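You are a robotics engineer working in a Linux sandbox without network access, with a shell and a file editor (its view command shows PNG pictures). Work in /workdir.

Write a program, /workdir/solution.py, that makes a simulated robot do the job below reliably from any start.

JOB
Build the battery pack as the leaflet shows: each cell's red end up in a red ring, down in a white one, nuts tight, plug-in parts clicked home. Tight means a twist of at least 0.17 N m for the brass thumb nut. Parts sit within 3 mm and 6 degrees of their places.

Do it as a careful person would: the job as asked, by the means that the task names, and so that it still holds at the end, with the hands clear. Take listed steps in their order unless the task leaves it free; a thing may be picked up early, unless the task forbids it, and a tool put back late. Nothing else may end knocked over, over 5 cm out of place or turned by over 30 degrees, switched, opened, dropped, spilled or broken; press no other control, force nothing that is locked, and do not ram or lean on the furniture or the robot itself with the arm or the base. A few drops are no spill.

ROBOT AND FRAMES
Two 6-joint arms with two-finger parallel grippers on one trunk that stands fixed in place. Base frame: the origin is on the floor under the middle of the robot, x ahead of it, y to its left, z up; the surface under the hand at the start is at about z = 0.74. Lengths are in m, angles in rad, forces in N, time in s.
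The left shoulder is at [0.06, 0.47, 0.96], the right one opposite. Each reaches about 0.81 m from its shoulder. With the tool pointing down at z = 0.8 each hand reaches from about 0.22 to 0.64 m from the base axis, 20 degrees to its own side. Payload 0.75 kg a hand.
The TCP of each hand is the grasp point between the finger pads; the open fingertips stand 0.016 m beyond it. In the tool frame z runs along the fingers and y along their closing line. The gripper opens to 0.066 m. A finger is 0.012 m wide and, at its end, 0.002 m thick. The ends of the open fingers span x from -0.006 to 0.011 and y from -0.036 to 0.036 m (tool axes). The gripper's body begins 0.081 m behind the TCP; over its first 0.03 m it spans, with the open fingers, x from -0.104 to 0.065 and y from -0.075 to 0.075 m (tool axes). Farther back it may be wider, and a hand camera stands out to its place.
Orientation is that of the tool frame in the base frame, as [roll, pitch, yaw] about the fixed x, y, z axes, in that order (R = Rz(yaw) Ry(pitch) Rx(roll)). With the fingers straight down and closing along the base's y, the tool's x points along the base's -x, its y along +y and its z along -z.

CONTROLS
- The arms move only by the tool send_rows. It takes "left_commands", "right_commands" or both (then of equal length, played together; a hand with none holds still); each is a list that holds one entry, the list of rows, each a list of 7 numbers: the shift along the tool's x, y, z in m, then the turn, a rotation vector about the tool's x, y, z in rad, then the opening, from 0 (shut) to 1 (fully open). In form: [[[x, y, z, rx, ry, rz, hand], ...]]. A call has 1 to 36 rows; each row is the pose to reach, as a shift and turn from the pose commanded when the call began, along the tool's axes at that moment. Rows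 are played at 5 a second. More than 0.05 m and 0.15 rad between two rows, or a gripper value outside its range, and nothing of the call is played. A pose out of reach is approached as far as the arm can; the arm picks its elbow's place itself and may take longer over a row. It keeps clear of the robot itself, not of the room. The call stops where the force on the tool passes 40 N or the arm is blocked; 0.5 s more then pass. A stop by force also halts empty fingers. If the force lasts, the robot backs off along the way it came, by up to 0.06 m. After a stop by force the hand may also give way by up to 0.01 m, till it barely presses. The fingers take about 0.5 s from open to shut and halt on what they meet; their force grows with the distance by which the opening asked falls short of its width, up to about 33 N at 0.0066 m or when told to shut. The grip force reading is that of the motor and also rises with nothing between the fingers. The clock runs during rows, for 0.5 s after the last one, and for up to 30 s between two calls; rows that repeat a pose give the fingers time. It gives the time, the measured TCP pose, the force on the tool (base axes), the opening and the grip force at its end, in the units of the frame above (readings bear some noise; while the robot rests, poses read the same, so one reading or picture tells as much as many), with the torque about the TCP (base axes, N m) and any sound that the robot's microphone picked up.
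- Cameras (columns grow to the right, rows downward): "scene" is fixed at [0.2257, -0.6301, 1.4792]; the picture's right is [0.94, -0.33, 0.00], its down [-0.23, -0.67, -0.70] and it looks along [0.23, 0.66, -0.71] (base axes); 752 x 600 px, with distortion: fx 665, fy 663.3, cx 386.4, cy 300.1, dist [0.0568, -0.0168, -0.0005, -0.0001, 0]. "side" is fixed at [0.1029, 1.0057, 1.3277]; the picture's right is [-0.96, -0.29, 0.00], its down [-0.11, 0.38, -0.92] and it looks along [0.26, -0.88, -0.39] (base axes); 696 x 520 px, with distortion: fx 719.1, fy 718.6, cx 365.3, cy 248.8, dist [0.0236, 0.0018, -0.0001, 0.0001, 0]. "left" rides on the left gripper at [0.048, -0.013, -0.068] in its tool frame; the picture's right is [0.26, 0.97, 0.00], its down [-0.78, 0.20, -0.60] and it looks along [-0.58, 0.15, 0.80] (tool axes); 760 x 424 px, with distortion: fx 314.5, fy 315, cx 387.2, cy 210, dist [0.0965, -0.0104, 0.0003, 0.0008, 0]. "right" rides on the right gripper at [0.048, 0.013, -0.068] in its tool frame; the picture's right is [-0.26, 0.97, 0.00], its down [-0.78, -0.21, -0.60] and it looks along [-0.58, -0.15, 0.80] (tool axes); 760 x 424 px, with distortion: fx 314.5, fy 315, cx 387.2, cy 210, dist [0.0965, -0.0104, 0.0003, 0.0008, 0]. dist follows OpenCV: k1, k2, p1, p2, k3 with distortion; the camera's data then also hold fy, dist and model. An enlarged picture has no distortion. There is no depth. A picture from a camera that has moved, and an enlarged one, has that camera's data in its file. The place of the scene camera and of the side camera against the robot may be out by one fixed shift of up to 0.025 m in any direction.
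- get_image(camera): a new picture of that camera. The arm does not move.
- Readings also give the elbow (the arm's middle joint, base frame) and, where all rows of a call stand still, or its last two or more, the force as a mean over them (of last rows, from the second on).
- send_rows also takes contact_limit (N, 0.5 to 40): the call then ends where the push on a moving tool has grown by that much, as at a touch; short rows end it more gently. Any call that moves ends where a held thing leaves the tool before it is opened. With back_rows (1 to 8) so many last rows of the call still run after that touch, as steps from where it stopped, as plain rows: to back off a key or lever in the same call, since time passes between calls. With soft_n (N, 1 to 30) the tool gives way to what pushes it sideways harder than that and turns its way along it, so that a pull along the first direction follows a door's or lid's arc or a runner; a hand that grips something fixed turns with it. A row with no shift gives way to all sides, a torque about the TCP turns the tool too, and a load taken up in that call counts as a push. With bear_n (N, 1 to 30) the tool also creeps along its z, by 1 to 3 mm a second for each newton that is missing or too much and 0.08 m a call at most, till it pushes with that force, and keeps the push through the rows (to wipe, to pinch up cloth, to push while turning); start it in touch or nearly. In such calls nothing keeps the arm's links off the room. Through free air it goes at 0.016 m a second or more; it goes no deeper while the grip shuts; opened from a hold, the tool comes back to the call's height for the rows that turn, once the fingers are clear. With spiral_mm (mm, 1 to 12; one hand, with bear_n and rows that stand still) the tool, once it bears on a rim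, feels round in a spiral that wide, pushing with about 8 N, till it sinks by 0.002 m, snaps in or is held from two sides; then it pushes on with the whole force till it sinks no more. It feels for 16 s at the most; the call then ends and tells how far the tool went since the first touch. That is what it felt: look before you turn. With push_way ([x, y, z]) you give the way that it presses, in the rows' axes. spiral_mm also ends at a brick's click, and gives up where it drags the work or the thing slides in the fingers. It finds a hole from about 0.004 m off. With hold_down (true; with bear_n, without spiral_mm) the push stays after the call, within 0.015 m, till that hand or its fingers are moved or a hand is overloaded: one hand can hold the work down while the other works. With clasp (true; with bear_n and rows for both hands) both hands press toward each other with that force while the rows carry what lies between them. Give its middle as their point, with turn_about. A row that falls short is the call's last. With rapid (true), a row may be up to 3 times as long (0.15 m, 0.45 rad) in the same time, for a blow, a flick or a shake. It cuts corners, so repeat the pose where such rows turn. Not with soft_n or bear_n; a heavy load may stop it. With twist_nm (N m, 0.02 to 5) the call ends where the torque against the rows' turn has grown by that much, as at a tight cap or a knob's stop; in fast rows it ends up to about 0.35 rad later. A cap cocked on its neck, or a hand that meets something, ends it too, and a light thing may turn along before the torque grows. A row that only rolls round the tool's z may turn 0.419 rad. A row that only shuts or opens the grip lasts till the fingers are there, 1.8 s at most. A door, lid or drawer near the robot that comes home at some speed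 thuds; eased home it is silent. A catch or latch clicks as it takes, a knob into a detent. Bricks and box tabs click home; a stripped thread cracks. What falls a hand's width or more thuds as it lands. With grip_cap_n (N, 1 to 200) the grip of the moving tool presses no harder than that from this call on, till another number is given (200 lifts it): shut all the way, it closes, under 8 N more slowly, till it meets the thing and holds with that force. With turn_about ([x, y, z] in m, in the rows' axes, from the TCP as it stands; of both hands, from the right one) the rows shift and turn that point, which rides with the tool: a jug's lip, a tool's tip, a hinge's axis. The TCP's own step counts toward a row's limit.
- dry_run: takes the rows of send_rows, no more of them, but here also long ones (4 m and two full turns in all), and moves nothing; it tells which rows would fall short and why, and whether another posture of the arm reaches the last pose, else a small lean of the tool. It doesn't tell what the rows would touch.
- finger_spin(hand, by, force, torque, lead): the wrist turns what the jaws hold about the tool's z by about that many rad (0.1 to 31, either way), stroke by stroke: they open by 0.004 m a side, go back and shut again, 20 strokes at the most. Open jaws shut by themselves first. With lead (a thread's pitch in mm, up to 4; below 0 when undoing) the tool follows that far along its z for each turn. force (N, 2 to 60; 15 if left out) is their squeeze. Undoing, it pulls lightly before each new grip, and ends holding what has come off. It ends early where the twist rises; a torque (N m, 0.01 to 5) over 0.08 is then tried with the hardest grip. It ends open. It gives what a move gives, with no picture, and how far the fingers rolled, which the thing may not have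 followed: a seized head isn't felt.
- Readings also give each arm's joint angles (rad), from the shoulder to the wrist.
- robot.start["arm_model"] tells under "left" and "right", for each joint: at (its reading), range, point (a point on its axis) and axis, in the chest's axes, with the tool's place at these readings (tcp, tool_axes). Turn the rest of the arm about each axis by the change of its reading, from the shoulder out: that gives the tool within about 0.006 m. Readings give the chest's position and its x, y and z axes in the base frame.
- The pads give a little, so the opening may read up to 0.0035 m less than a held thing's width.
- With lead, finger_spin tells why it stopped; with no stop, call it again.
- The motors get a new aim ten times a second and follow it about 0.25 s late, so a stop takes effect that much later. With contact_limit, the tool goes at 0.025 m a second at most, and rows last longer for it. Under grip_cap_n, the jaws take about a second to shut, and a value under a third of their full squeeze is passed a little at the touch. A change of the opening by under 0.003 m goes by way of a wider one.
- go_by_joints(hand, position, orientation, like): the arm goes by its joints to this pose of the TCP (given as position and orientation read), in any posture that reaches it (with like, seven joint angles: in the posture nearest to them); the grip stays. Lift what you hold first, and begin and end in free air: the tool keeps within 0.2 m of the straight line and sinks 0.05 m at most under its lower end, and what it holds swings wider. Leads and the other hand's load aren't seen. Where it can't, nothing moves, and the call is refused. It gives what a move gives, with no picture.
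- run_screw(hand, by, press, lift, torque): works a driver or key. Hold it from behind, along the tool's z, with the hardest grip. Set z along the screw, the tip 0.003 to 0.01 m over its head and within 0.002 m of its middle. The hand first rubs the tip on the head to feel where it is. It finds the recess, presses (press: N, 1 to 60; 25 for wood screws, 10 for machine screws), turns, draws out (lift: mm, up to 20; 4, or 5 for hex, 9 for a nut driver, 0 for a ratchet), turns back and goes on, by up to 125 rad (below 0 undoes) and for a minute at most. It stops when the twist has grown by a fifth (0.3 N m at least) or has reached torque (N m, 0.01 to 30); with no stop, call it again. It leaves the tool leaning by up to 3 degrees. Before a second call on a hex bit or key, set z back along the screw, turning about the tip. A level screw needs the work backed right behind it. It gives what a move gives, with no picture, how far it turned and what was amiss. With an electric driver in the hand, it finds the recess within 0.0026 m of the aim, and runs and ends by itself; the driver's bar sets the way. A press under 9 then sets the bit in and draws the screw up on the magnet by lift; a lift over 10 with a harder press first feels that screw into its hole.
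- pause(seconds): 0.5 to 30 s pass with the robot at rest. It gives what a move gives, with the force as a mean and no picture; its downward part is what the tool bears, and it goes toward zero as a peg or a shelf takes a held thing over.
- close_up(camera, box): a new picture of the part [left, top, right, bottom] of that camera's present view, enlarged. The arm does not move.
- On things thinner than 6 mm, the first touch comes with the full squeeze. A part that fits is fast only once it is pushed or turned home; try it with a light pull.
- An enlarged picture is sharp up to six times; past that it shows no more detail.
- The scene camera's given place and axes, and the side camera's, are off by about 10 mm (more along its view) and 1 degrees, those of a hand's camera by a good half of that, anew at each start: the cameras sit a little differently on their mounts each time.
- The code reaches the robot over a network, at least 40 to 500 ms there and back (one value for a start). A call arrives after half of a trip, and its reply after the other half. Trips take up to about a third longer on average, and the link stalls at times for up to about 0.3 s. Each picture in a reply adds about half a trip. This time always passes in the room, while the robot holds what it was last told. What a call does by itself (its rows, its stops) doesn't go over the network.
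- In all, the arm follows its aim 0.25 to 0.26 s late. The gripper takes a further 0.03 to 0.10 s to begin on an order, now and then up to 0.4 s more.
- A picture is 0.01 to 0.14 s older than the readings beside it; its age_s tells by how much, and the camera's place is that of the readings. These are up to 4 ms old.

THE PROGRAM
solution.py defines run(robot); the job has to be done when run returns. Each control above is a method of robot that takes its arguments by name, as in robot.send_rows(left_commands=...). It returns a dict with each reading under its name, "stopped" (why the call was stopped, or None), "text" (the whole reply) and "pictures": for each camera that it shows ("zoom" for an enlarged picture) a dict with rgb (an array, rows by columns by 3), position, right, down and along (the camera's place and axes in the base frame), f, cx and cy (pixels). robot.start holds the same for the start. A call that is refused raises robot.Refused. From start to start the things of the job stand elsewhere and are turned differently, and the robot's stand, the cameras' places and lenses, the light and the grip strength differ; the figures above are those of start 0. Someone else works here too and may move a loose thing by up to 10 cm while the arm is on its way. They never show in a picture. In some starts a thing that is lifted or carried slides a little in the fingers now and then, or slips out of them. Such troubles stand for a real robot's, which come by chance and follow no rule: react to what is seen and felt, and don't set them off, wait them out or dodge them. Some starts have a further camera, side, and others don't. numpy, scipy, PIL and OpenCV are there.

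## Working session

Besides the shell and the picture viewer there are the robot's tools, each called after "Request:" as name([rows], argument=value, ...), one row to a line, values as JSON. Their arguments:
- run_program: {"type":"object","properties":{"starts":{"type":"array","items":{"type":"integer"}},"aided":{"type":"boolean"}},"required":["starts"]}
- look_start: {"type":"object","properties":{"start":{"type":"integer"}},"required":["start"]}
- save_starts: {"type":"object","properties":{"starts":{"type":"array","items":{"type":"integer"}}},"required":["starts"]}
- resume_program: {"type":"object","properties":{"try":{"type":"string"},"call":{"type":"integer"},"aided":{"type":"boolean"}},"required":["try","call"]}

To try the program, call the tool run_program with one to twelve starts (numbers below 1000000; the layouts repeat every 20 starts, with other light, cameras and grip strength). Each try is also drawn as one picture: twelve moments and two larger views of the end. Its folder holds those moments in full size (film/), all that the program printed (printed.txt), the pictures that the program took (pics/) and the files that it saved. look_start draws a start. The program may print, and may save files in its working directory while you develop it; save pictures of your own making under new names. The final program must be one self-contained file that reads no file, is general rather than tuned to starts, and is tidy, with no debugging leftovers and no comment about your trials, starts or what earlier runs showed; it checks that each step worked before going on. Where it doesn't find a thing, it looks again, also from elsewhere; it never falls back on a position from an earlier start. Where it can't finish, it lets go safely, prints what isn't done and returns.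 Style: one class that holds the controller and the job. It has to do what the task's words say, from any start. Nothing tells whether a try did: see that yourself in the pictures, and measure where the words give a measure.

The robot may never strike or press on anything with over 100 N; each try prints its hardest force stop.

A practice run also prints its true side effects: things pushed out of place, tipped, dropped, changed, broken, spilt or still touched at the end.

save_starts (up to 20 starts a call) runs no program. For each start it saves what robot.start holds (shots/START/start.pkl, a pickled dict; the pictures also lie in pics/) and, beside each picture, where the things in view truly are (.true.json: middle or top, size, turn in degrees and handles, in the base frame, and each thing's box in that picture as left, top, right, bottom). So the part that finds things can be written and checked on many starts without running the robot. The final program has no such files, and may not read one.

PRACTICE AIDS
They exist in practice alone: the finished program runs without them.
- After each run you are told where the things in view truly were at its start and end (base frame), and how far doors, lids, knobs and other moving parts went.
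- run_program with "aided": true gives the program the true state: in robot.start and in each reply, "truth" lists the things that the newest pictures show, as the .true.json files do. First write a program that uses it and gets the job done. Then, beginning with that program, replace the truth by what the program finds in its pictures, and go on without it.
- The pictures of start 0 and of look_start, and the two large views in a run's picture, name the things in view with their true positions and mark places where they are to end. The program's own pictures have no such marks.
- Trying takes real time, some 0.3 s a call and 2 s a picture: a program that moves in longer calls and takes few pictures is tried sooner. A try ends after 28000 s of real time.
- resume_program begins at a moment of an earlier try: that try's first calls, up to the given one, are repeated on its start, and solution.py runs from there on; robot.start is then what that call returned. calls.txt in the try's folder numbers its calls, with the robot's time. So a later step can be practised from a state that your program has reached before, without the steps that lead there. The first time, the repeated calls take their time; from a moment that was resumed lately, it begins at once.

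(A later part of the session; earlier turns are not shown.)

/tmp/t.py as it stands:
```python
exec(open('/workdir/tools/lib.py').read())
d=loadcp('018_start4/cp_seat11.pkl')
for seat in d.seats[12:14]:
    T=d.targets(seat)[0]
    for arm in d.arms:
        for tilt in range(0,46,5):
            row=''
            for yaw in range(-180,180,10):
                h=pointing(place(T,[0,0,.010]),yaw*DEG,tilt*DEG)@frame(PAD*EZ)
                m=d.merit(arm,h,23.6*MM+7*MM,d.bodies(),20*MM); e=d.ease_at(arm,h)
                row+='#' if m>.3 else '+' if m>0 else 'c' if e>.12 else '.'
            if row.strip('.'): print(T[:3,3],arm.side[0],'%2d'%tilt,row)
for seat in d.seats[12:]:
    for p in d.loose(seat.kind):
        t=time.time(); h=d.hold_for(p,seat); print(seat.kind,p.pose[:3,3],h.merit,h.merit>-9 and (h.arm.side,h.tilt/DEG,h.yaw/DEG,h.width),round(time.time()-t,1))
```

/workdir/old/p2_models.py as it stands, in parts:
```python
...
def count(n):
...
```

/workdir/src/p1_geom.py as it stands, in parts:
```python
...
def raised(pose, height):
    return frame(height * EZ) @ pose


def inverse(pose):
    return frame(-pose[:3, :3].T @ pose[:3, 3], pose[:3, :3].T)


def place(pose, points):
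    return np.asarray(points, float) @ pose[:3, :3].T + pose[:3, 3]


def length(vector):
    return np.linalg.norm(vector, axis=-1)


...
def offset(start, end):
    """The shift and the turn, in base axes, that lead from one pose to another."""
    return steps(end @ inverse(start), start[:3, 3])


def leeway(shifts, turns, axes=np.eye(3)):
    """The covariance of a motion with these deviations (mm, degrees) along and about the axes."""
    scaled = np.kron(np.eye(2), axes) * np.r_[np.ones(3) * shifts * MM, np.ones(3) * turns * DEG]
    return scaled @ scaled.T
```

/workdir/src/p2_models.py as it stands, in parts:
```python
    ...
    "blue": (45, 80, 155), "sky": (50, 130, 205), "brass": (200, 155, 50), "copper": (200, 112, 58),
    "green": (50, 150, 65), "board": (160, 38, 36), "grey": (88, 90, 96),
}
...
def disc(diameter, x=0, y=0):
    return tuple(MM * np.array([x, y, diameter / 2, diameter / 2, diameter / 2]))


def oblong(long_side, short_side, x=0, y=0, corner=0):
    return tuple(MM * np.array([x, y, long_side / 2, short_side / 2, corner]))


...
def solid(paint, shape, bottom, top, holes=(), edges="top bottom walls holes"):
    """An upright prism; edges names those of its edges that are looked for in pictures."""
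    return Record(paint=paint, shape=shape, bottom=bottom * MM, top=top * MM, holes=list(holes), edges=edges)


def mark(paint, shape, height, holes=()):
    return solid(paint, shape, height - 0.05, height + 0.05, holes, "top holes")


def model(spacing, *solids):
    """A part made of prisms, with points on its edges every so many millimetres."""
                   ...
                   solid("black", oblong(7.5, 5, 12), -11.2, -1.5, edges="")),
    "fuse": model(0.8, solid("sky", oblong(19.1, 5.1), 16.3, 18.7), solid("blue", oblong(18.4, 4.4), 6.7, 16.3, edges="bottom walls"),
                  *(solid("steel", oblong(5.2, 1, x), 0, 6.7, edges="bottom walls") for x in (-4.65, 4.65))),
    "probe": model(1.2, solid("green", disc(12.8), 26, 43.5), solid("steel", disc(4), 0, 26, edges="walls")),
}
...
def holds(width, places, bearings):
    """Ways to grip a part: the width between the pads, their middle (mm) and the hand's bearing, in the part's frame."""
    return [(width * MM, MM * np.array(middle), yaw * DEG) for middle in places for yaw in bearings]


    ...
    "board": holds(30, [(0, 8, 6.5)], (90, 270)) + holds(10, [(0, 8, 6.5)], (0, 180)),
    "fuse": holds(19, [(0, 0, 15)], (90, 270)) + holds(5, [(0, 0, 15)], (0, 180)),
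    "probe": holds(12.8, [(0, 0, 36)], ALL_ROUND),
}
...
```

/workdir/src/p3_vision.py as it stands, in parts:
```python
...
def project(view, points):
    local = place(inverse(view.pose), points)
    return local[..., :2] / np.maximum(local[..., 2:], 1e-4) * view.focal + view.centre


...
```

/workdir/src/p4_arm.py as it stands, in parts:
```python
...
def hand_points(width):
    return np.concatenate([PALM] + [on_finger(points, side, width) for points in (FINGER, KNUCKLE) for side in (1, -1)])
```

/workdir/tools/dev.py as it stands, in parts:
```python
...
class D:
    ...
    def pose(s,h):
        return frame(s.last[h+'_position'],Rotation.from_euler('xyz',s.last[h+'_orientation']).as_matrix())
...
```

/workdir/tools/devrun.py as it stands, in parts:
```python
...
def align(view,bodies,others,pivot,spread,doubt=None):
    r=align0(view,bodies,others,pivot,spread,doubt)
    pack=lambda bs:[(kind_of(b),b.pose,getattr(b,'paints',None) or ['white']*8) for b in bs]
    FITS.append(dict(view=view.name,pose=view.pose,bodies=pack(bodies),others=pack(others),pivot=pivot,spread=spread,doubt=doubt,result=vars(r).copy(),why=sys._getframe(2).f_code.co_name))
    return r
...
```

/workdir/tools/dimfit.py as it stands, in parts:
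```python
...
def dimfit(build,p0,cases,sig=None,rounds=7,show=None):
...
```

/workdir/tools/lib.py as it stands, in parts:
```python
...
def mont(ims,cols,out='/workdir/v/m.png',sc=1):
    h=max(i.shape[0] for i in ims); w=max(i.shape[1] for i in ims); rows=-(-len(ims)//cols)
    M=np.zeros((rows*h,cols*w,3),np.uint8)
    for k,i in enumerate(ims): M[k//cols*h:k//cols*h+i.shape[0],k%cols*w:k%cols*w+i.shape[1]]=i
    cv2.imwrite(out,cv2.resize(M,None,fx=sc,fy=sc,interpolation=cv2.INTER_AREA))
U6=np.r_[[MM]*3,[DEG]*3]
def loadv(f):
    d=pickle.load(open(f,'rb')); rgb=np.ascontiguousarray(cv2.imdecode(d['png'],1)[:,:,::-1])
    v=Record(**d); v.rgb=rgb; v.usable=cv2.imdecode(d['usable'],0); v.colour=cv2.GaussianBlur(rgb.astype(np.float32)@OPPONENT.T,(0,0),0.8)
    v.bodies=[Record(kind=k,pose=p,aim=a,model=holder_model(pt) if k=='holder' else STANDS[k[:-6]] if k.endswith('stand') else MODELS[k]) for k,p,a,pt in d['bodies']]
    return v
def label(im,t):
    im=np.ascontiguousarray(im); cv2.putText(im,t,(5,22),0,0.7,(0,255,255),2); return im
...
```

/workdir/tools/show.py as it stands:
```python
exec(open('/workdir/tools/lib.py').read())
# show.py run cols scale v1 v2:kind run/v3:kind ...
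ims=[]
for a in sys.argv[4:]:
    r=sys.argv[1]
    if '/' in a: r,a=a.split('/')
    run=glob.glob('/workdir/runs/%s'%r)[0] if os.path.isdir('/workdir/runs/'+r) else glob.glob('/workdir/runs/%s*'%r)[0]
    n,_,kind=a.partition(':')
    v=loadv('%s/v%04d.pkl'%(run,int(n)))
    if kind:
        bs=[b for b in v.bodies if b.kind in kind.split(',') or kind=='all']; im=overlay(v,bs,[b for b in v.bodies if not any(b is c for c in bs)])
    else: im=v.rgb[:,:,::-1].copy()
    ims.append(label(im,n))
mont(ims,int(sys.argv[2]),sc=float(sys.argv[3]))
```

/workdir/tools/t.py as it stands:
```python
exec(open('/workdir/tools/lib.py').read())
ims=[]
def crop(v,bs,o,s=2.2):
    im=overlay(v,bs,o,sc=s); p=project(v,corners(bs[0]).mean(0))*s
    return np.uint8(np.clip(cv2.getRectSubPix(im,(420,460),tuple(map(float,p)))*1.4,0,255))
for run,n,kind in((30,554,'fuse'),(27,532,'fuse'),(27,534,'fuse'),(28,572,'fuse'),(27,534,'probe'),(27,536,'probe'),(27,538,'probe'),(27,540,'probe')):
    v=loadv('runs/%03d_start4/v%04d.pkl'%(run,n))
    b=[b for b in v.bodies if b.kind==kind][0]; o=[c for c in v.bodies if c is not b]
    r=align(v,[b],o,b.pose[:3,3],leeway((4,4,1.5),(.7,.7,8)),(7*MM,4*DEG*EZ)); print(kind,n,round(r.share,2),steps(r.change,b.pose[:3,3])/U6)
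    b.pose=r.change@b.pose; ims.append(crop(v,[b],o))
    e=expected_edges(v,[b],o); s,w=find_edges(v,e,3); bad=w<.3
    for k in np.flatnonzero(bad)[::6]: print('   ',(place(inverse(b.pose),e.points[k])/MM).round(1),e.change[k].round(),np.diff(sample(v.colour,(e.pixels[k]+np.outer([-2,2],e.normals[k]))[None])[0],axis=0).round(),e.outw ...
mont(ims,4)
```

View /workdir/v/m.png

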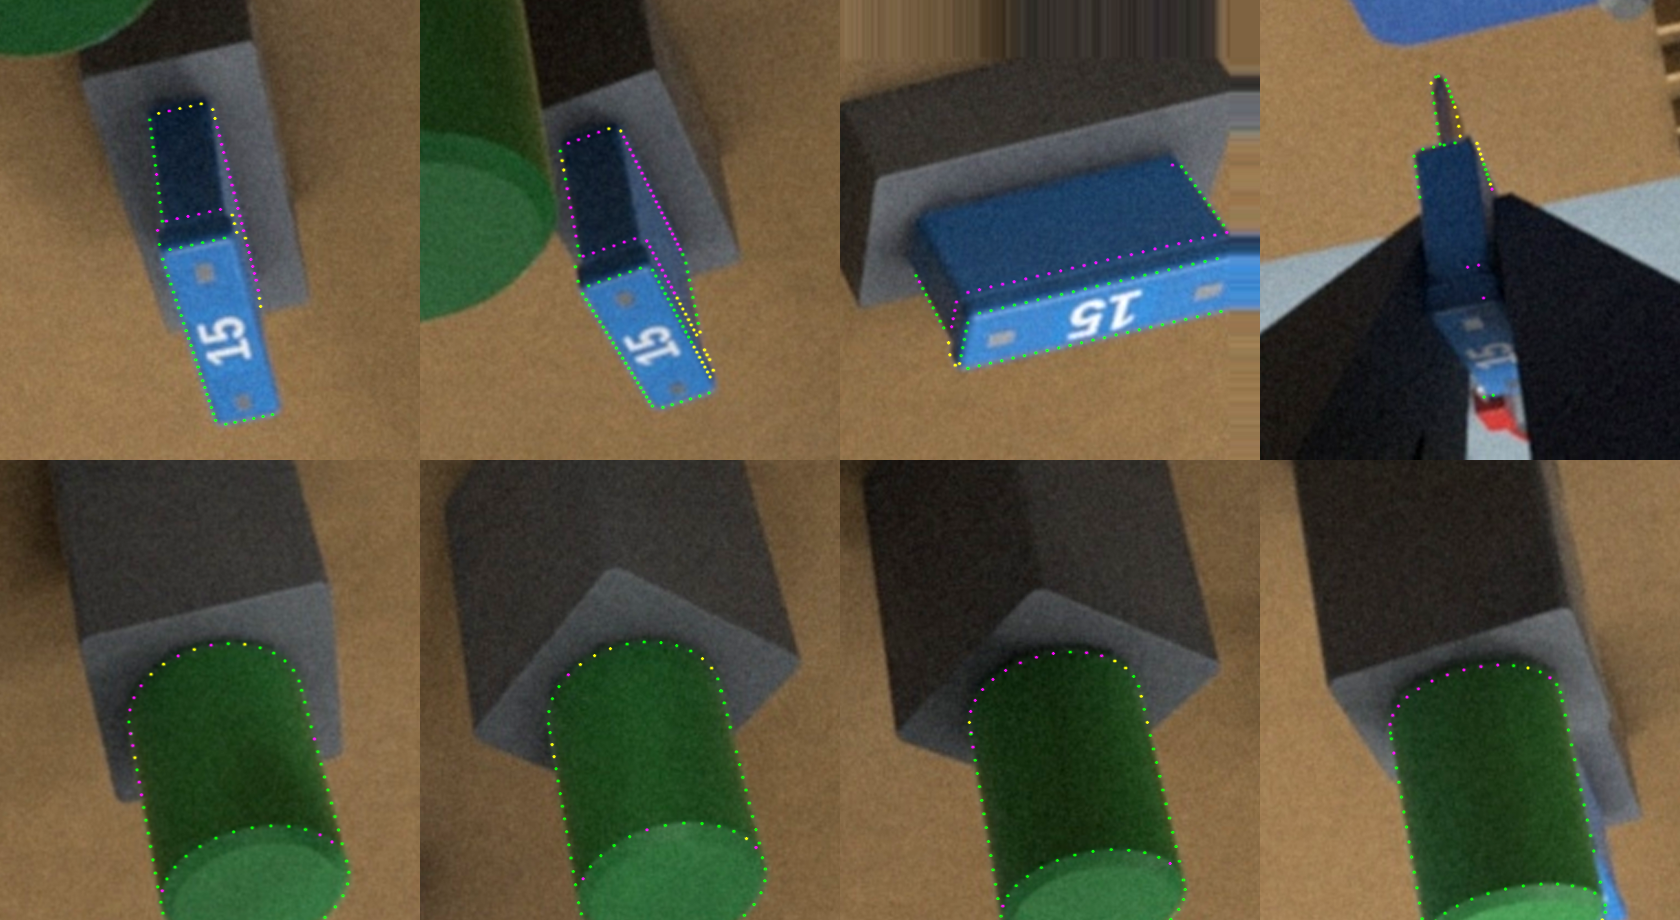

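```bash
cd /workdir; cat > tools/sub.py <<'E'
def sub(f,a,b,n=1):
    f=f if '/' in f else [g for g in __import__('glob').glob('/workdir/src/%s*'%f)][0]
    s=open(f).read(); assert s.count(a)>=1,(f,a); open(f,'w').write(s.replace(a,b) if n==0 else s.replace(a,b,n))
E
python3 - <<'E'
exec(open('tools/sub.py').read())
sub('p2','''solid("sky", oblong(19.1, 5.1), 16.3, 18.7), solid("blue", oblong(18.4, 4.4), 6.7, 16.3, edges="bottom walls"),''',
'''solid("navy", oblong(18.4, 4.4), 6.7, 16.3, edges="bottom walls"),
                  solid("navy", oblong(19.1, 5.1), 16.3, 18.6, edges="walls"), mark("sky", oblong(19.1, 5.1), 18.65),''')
sub('p2','"green": (50, 150, 65),','"green": (38, 105, 44), "navy": (32, 58, 100),')
sub('p2','''solid("green", disc(12.8), 26, 43.5), solid''','''solid("green", disc(12.9), 26, 42.9), mark("green", disc(11), 43.8),
                   solid''')
sub('p2',''', mark("green", disc(11), 43.8),''',''', solid("green", disc(11), 42.9, 43.8, edges=""),''')
sub('p2','holds(19, [(0, 0, 15)], (90, 270)) + holds(5, [(0, 0, 15)], (0, 180))','holds(19, [(0, 0, 17)], (90, 270)) + holds(5, [(0, 0, 17)], (0, 180))')
sub('p2','holds(12.8, [(0, 0, 36)]','holds(13, [(0, 0, 38)]')
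E
python3 tools/t.py | grep -v '^  '
```

```text
fuse 554 0.6 [ 0.5   0.36 -1.11 -0.22 -0.7  -4.02]
fuse 532 0.84 [ 0.67  0.56 -0.96 -0.29 -0.2  -4.13]
fuse 534 0.99 [ 2.07 -0.24 -1.71 -0.36 -0.08 -4.19]
fuse 572 0.85 [ 2.05  4.27 -2.58  0.   -0.93 -1.96]
probe 534 0.54 [ 0.96 -0.16  0.46  0.1  -0.37  0.02]
probe 536 0.52 [ 0.47 -0.8   0.21 -0.3  -0.1   0.02]
probe 538 0.61 [ 0.6   0.27  0.58 -0.03 -0.17  0.01]
probe 540 0.67 [ 0.31  0.97  0.37  0.15 -0.17  0.01]
```

Request:
resume_program(try="028_start4", call=552)

```text
start 4: the program ran to its end; ended at 1050 s after 66 calls; force stops 0; side effects: none; picture: runs/031_start4/film.png
truly, at the start (base frame, m): teal lithium cell middle [0.375, 0.245, 0.757], turned 90.0 degrees; teal lithium cell middle [0.375, 0.195, 0.757], turned 90.0 degrees; teal lithium cell middle [0.375, 0.145, 0.757], turned 90.0 degrees; teal lithium cell middle [0.375, 0.095, 0.757], turned 90.0 degrees; teal lithium cell middle [0.475, 0.245, 0.757], turned 90.0 degrees; teal lithium cell middle [0.475, 0.195, 0.757], turned 90.0 degrees; teal lithium cell middle [0.475, 0.145, 0.757], turned 90.0 degrees; teal lithium cell middle [0.475, 0.095, 0.757], turned 90.0 degrees; cell spacer grid middle [0.365, -0.272, 0.769], turned -90.0 degrees; copper contact plate middle [0.585, 0.225, 0.756], turned -90.0 degrees; copper contact plate middle [0.585, 0.14, 0.756], turned -90.0 degrees; battery pack cover middle [0.46, -0.272, 0.767], turned -90.0 degrees; brass thumb nut middle [0.555, 0.078, 0.754], turned 90.0 degrees; brass thumb nut middle [0.61, 0.078, 0.754], turned 90.0 degrees; green temperature probe middle [0.57, -0.262, 0.772], turned -90.0 degrees; blue blade fuse middle [0.57, -0.21, 0.761],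 turned -90.0 degrees
truly, at the end (base frame, m): teal lithium cell middle [0.488, -0.067, 0.791], turned 134.0 degrees; teal lithium cell middle [0.488, -0.033, 0.791], turned 148.0 degrees; teal lithium cell middle [0.488, -0.007, 0.791], turned -44.0 degrees; teal lithium cell middle [0.522, -0.007, 0.791], turned 151.0 degrees; teal lithium cell middle [0.488, -0.093, 0.791], turned 179.0 degrees; cell spacer grid middle [0.504, -0.05, 0.821], turned 90.0 degrees; copper contact plate middle [0.504, -0.08, 0.831], turned 91.0 degrees; copper contact plate middle [0.505, -0.02, 0.831], turned -91.0 degrees; battery pack cover middle [0.504, -0.05, 0.847], turned -90.0 degrees; brass thumb nut middle [0.555, 0.078, 0.754], turned 90.0 degrees; brass thumb nut middle [0.61, 0.078, 0.754], turned 90.0 degrees; green temperature probe middle [0.49, -0.05, 0.844], turned -59.0 degrees; blue blade fuse middle [0.512, -0.014, 0.858], turned -90.0 degrees; red protection module middle [0.512, -0.084, 0.858], turned -90.0 degrees; battery pack base middle [0.505, -0.05, 0.801], turned -90.0 degrees; battery pack project board middle [0.48, -0.049, 0.757], turned -90.0 degrees
```

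```bash
cd /workdir; cut -c1-170 runs/031_start4/log.txt | grep -v '^  \| base '; N=$(ls runs/031_start4/v*.pkl | sed 's/.*v0*\([0-9]*\).pkl/\1:all/' | tr '\n' ' '); python3 tools/show.py 031 4 0.55 $N
```

```text
552 t949 resumed /workdir/runs/028_start4/cp_seat14.pkl
552 t949 hold fuse right 0.02 5.0 36.0 0.0 [ 0.  0. 17.]
554 t952 fit v0554 fuse 0.61 56 [ 0.5  0.  -0.9 -0.2 -0.7 -4.1] [0.1 0.8 0.6 0.7 0.3 0.2]
555 t954   step right 24.7 [-1.8  0.8 18.2 -0.1  0.6 -0.5] [2.0, 0.5, 2.4]
556 t955   step right 10.0 [ 1.9  0.9 11.9 -0.1 -0.6  0.5] [-8.7, -3.6, 3.7]
557 t956   step right 6.55 [ 2.1  1.5  6.9  0.3 -0.6  0.2] [-2.2, -1.1, 3.0]
558 t958   step right 6.0 [ 0.5  0.2 -2.2  0.1  0.   0. ] [-8.6, -1.4, 3.4]
559 t959 gripped fuse 4.3
560 t962 CHECKPOINT held15 time 961.5 real 21 cpu 1
563 t968 pack v0563 0.75 258 [-0.2  0.2  0.4  0.1  0.2 -0.2] [0.2 0.1 0.2 0.1 0.1 0.1]
564 t968 pack v0564 0.86 126 [ 0.1  0.5  0.1 -0.   0.2  0.1] [0.  0.2 0.1 0.1 0.2 0.1]
564 t968 fit v0563 fuse 0.73 30 [ 0.   0.3  0.5  0.1 -0.   0. ] [0.1 0.1 0.1 0.4 0.1 0.1]
564 t968 grip [ 8.3 -0.   6.8] [-33.7   0.  -46.3]
565 t971   step right 10.82 [ 1.3 -0.2  9.1  0.2  0.3 -0.3] [-7.9, -5.2, 2.2]
566 t972   step right 9.1 [-0.3 -1.9 -2.2  0.   0.   0.3] [0.9, 0.6, 2.3]
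568 t973 pack v0568 0.67 198 [ 0.2 -0.6  0.4 -0.   0.2 -0.1] [0.1 0.1 0.2 0.1 0.1 0.1]
569 t973 pack v0569 0.88 165 [-0.4  0.4  0.1  0.1  0.1  0.1] [0.  0.1 0.1 0.1 0.1 0.1]
569 t973 fit v0568 fuse 0.59 23 [ 0.  -0.1  0.4  0.8 -0.  -0. ] [0.1 0.1 0.1 0.5 0.1 0.1]
569 t973 grip [ 8.  -0.   6.6] [-33.    0.1 -46.8]
570 t976   step right 5.13 [-1.1 -0.7  3.1  0.3  0.1 -0. ] [-1.6, -1.6, 2.7]
571 t977   step right 2.5 [ 1.   0.9  0.2  0.5 -0.2 -0.4] [4.2, 2.7, 4.2]
571 t977 entry
572 t978   step right 2.5 [ 0.9  1.4  3.3  0.6 -0.6 -0. ] [-2.3, -0.9, 3.2]
573 t979   step right 2.5 [ 0.8  1.5  3.   0.7 -0.5 -0. ] [-5.0, -2.7, 4.9]
574 t981   step right 2.5 [ 0.9  1.4  2.4  0.6 -0.4 -0.2] [-6.4, -4.7, 6.1]
575 t982   step right 2.35 [ 0.6  1.6  1.2  0.9 -0.5 -0.3] [7.8, 5.3, 9.9]
576 t983   step right 2.0 [ 0.5  1.3  0.7  0.8 -0.5 -0.1] [3.7, 3.3, 10.2]
576 t983 entered 0.67
577 t984   step right 5.0 [ 0.5  1.3  9.7  0.8 -0.5 -0.1] [-5.5, -4.6, 10.3]
578 t985 REPLY send_rows None | ['heard: snap']
578 t985   step right 5.0 [ 0.2  0.9  6.5  0.7 -0.4 -0.2] [2.7, 2.3, 13.0]
581 t989 pack v0581 0.87 137 [-0.8 -0.1  0.3  0.1  0.1 -0.1] [0.  0.1 0.1 0.1 0.2 0.1]
581 t989 fit v0581 fuse 0.55 56 [-0.1 -0.8  0.7  1.2 -0.6 -0.1] [0.1 0.8 0.4 0.9 0.3 0.3]
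581 t989 CHECKPOINT seat15 time 989.2 real 127 cpu 5
581 t989 hold probe right 0.68 13.0 21.0 270.0 [ 0.  0. 38.]
584 t1000 fit v0584 probe 0.64 48 [-0.3 -0.3  0.8 -0.  -0.1  0. ] [0.3 0.4 0.3 0.4 0.3 8. ]
585 t1002   step right 23.94 [-0.5  1.9 19.4 -0.1 -0.2  0. ] [0.2, 0.4, 3.2]
586 t1003   step right 10.69 [ 0.4 -0.1  8.6 -0.1 -0.1 -0.2] [1.5, 0.2, 2.5]
587 t1004   step right 6.0 [-1.2 -0.6  1.3 -0.1  0.  -0.1] [-2.4, -0.2, 2.3]
588 t1005   step right 2.0 [-2.2 -1.2 -2.3 -0.2  0.4 -0. ] [-6.4, -1.4, 1.9]
589 t1007 gripped probe 11.8
590 t1009 CHECKPOINT held16 time 1008.8 real 150 cpu 8
593 t1016 pack v0593 0.61 627 [-0.1 -0.1  0.5  0.2  0.1  0.1] [0.2 0.1 0.2 0.1 0.2 0.1]
594 t1016 pack v0594 0.86 288 [ 0.2  0.2 -0.1  0.1 -0.2 -0.1] [0.1 0.2 0.2 0.1 0.1 0.1]
594 t1016 fit v0594 probe 0.49 30 [-0.6  0.1  2.7 -7.5  1.2 -0.1] [0.2 1.1 1.  1.7 0.5 1.5]
594 t1016 grip [16.1  1.3 26. ] [-27.3  -1.1 -50.4]
594 t1016 fit v0593 probe 0.71 19 [ 0.   2.  -1.8  6.2 -0.1 -0. ] [0.1 0.1 0.2 0.2 0.1 0.1]
594 t1016 grip [11.5  1.3 29.9] [-21.8  -1.1 -53. ]
595 t1021   step right 10.0 [ 1.1 -1.1  1.2 -0.   0.8 -0.1] [14.4, 11.0, -0.3]
596 t1022   step right 2.0 [-1.4  0.5 -2.1 -0.1  0.4  0.1] [14.7, 10.4, -0.3]
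598 t1023 pack v0598 0.61 613 [-0.5 -0.4  0.5  0.2  0.2  0.1] [0.2 0.1 0.2 0.1 0.1 0.1]
599 t1023 pack v0599 0.9 269 [ 0.5  0.5 -0.1  0.1 -0.3 -0. ] [0.1 0.1 0.2 0.1 0.1 0.1]
599 t1023 fit v0599 probe 0.5 28 [ 0.4 -1.7  1.   0.3 -0.3 -0. ] [0.1 0.5 0.4 0.8 0.2 1.5]
599 t1023 grip [12.5  0.8 28.4] [-21.5  -0.8 -53.1]
599 t1023 fit v0598 probe 0.48 23 [ 0.   1.8 -2.  -4.2  0.  -0.1] [0.1 0.1 0.1 0.5 0.1 0.2]
599 t1023 grip [13.9  0.8 29.9] [-25.3  -0.8 -51.4]
600 t1028   step right 5.43 [ 0.1 -0.5  8.6 -2.8  0.4 -0.1] [12.6, 9.9, -0.7]
601 t1029   step right 4.74 [-0.3 -0.7  6.1 -1.6  0.9  0.4] [13.4, 10.3, -1.3]
602 t1030   step right 3.36 [ 1.1  0.5  6.5 -1.3  0.5  0.5] [11.3, 10.3, -1.3]
603 t1032   step right 3.58 [-1.2 -0.6  1.5 -1.   1.2  0.3] [-1.9, -0.3, -3.6]
604 t1033   step right 2.0 [ 0.5  0.4  3.1 -0.6  0.9  0.4] [8.2, 5.6, -1.2]
605 t1034   step right 2.5 [ 1.1  0.6  1.7 -0.5  0.7  0.4] [10.2, 7.7, 0.0]
606 t1035   step right 2.0 [ 0.9  0.4  1.  -0.5  0.7  0.4] [9.8, 6.7, 0.9]
606 t1035 entry
607 t1036   step right 2.75 [ 1.3  0.7  4.9 -0.4  0.6  0.4] [7.3, 7.5, -0.4]
608 t1037   step right 2.69 [ 0.3  0.   1.8 -0.4  0.7  0.2] [8.9, 6.6, 0.6]
609 t1038   step right 2.0 [ 0.7  0.1  1.6 -0.4  0.7  0. ] [8.0, 5.6, 1.4]
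610 t1040   step right 2.0 [ 0.7  0.  -0.5 -0.4  0.5  0.5] [6.1, 5.1, -0.8]
610 t1040 entered -0.49
611 t1041   step right 5.0 [ 0.3 -0.  21.7 -0.3  0.6  0.4] [-0.2, -0.9, 5.7]
612 t1042   step right 5.0 [-0.1 -0.  16.9 -0.3  0.6  0.3] [-4.4, -2.9, 5.1]
613 t1043   step right 5.0 [ 1.   1.4 14.8 -0.3  0.4 -0.5] [3.3, 1.9, 10.0]
614 t1044   step right 5.0 [ 0.9  1.9 13.1  0.1  0.2  0.2] [3.2, 2.1, 10.3]
615 t1046 REPLY send_rows None | ['heard: snap']
615 t1046   step right 5.0 [ 0.4  1.4  6.5 -0.1  0.   0.1] [-2.1, -1.7, 8.4]
618 t1050 pack v0618 0.85 275 [ 0.   0.4 -0.1 -0.  -0.4 -0.2] [0.  0.1 0.1 0.1 0.1 0.1]
618 t1050 fit v0618 probe 0.54 40 [ 0.1  0.4  2.1  0.7 -0.3  0. ] [0.2 0.7 0.3 0.5 0.3 1.5]
618 t1050 CHECKPOINT seat16 time 1049.6 real 262 cpu 17
618 t1050 CHECKPOINT end time 1049.6 real 262 cpu 17
```

View /workdir/v/m.png

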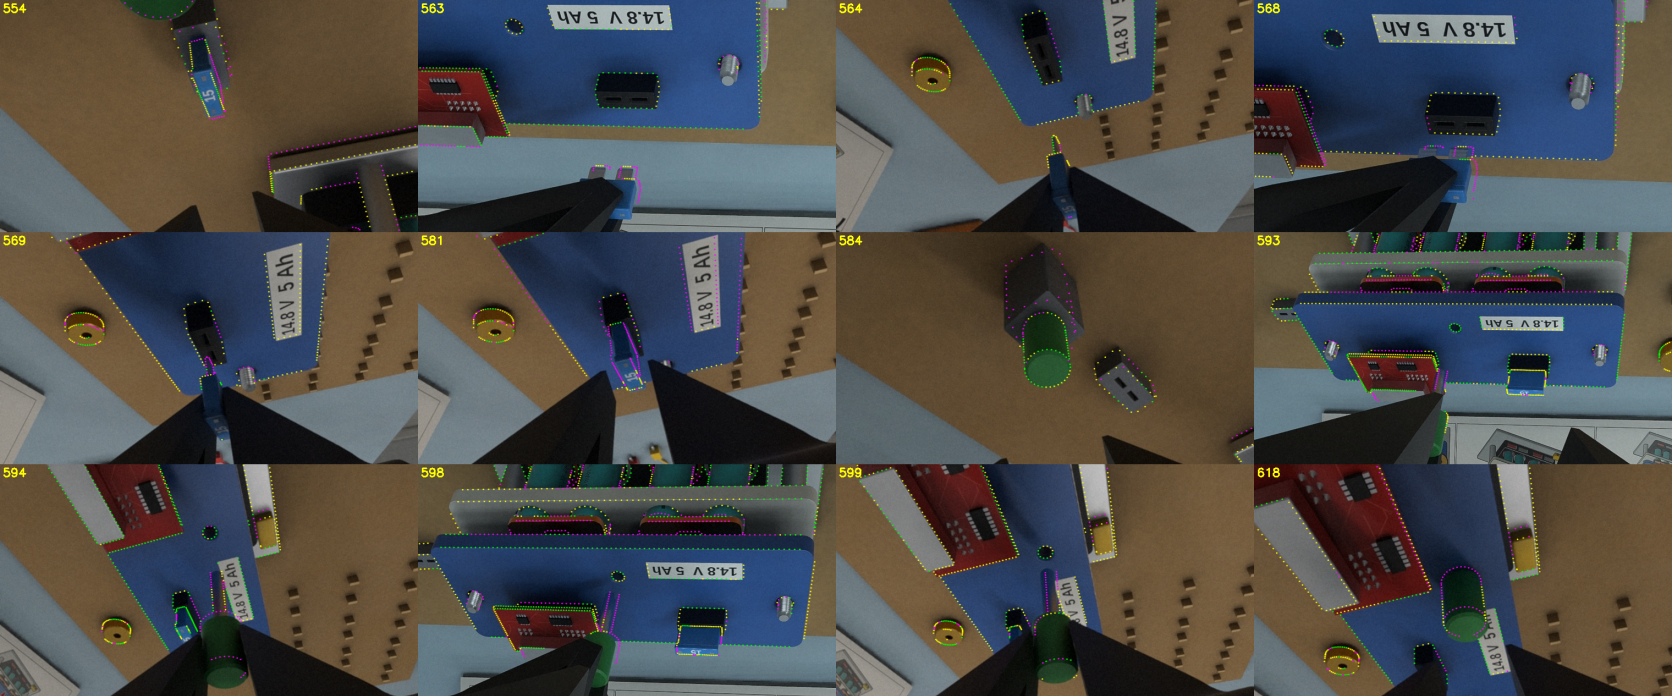

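```bash
cd /workdir; cat > tools/t.py <<'E'
exec(open('/workdir/tools/lib.py').read())
ims=[]
for n in (593,598,594,599,618,584):
    v=loadv('runs/031_start4/v%04d.pkl'%n)
    b=[b for b in v.bodies if b.kind=='probe'][0]
    c=project(v,place(b.pose,(22 if n<600 and n!=584 else 33)*MM*EZ))
    im=cv2.getRectSubPix(v.rgb[:,:,::-1].copy(),(180,260),tuple(map(float,c)))
    ims.append(label(np.uint8(np.clip(cv2.resize(im,None,fx=2,fy=2,interpolation=cv2.INTER_CUBIC)*1.6,0,255)),str(n)))
mont(ims,6,sc=.85)
for a,b in((563,564),(568,569),(593,594),(598,599)):
    l,r=loadv('runs/031_start4/v%04d.pkl'%a),loadv('runs/031_start4/v%04d.pkl'%b)
    P,Q=place(l.hand,hand_points(l.width)),place(r.hand,hand_points(r.width))
    print(a,length(P[:,None]-Q).min()/MM,l.hand[:3,3],r.hand[:3,3],l.hand[:3,2],r.hand[:3,2],l.width)
E
python3 tools/t.py
```

```text
563 43.35347781325788 [0.4  0.04 1.01] [ 0.51 -0.02  0.9 ] [ 0.47 -0.15 -0.87] [ 0.01  0.59 -0.81] 0.0223
568 43.340595927477715 [0.39 0.03 1.01] [ 0.51 -0.02  0.87] [ 0.47 -0.16 -0.87] [-0.    0.59 -0.81] 0.0223
593 40.12116921678702 [0.37 0.   0.98] [ 0.49 -0.06  0.9 ] [ 0.46 -0.17 -0.87] [ 0.    0.35 -0.94] 0.0223
598 34.61887717974516 [ 0.37 -0.    0.99] [ 0.49 -0.06  0.89] [ 0.47 -0.18 -0.86] [ 0.02  0.38 -0.93] 0.0223
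```

View /workdir/v/m.png

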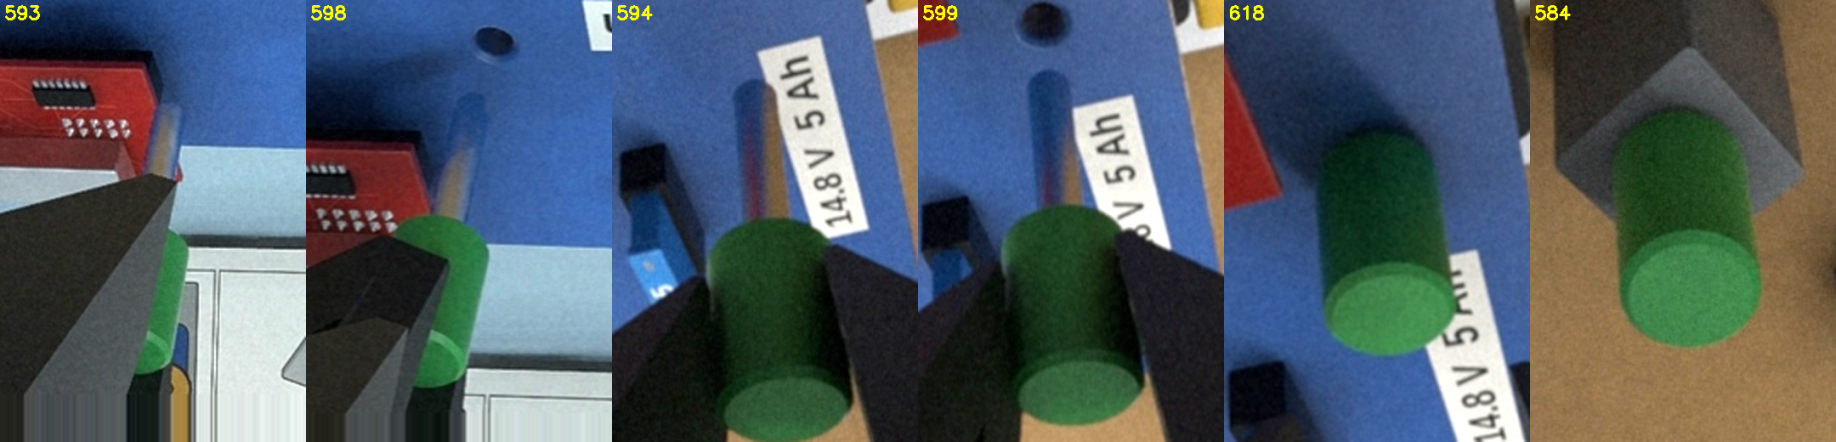

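```bash
cd /workdir; cat > tools/t.py <<'E'
exec(open('/workdir/tools/lib.py').read()); exec(open('/workdir/tools/dimfit.py').read())
def build(D=13,zb=24.3,zt=43,d=4.6,z0=0.6):
    return model(1.0, solid("green", disc(D), zb, zt), solid("green", disc(11), zt, 44,edges=""), solid("blue",disc(d),z0,12,edges="bottom walls"),solid("steel",disc(d),12,zb,edges=""))
cases=[]
m=build()
for run,n in ((27,534),(27,536),(27,538),(27,540),(31,584),(31,618),(31,594),(31,599),(31,598)):
    v=loadv('runs/%03d_start4/v%04d.pkl'%(run,n))
    b=[b for b in v.bodies if b.kind=='probe'][0]; b.model=m
    o=[c for c in v.bodies if c is not b]
    sp=leeway((3,3,.3),.2)
    if n>590:
        pack=[c for c in o if c.kind in('cover','board','holder','grid')]
        r=align(v,pack,[b],b.pose[:3,3],leeway(1.5,.3),(4*MM,0*EZ)); v.pose=inverse(r.change)@v.pose
        if n==618: b.pose=raised(b.pose,2*MM)
        else:
            sp=leeway(2,2)
            if n==594: G=inverse(v.hand)@b.pose
            b.pose=inverse(r.change)@v.hand@G if n!=598 else inverse(r.change)@loadv('runs/031_start4/v0599.pkl').hand@G
    T=b.pose
    for k in range(1):
        r=align(v,[b],o,place(b.pose,36*MM*EZ),sp,(4*MM,0*DEG*EZ) if k==0 else None); b.pose=r.change@b.pose
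    print(n,r.share,offset(T,b.pose)/U6)
    cases.append((v,b.pose,sp,o))
import inspect
p0={k:v.default for k,v in inspect.signature(build).parameters.items()}
p0={k:v+.013 for k,v in p0.items()}
poses=dimfit(build,p0,cases,sig=dict(D=.1),show=(5,1),rounds=9)
M=cv2.imread('v/m.png'); ims=[]
for k,(c,T) in enumerate(zip(cases,poses)):
    p=project(c[0],place(T,24*MM*EZ))+(k%5*M.shape[1]//5,k//5*M.shape[0]//2)
    ims.append(cv2.resize(cv2.getRectSubPix(M,(160,260),tuple(map(float,p))),None,fx=1.7,fy=1.7))
mont(ims,5)
E
python3 tools/t.py
```

```text
534 0.6566495797976541 [ 1.3  -0.23 -0.11 -0.03 -0.06  0.  ]
536 0.6491199723487275 [ 0.72 -0.96 -0.29 -0.05  0.02  0.  ]
538 0.7643544914123679 [ 1.07  0.79  0.   -0.04 -0.08  0.  ]
540 0.8060853085034048 [ 0.39  1.74 -0.12  0.01 -0.08  0.  ]
584 0.6607815766844759 [ 0.16  0.24 -0.18 -0.05 -0.12  0.  ]
618 0.4372212523189166 [ 0.03  0.17 -0.22  0.01 -0.11 -0.  ]
594 0.5788247800667871 [ 0.19  2.51 -0.79 -3.74  1.07  0.01]
599 0.4113404878578424 [ 0.12  2.64 -0.77 -3.71  1.27 -0.02]
598 0.4427847027641374 [ 1.65 -0.18  0.9  -0.88 -0.55 -0.03]
D=12.95(0.06), zb=23.95(0.44), zt=43.20(0.36), d=5.02(0.11), z0=0.48(0.66)
shares [0.65 0.66 0.76 0.79 0.66 0.51 0.54 0.43 0.44]
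[-0.18  0.01  0.08  0.03 -0.14  0.  ]
[-0.03  0.01 -0.01 -0.09 -0.08  0.  ]
[-0.21 -0.26  0.07  0.01 -0.08  0.  ]
[-0.04 -0.38 -0.03  0.02 -0.04  0.  ]
[ 0.03 -0.1  -0.05 -0.01 -0.13  0.  ]
[ 0.06 -0.09  0.    0.1  -0.14  0.  ]
[ 0.47  1.36 -1.66 -1.33 -0.29  0.05]
[ 0.5   1.24 -1.53 -1.42 -0.3   0.03]
[ 0.36 -0.15  0.21 -0.22 -0.37 -0.01]
```

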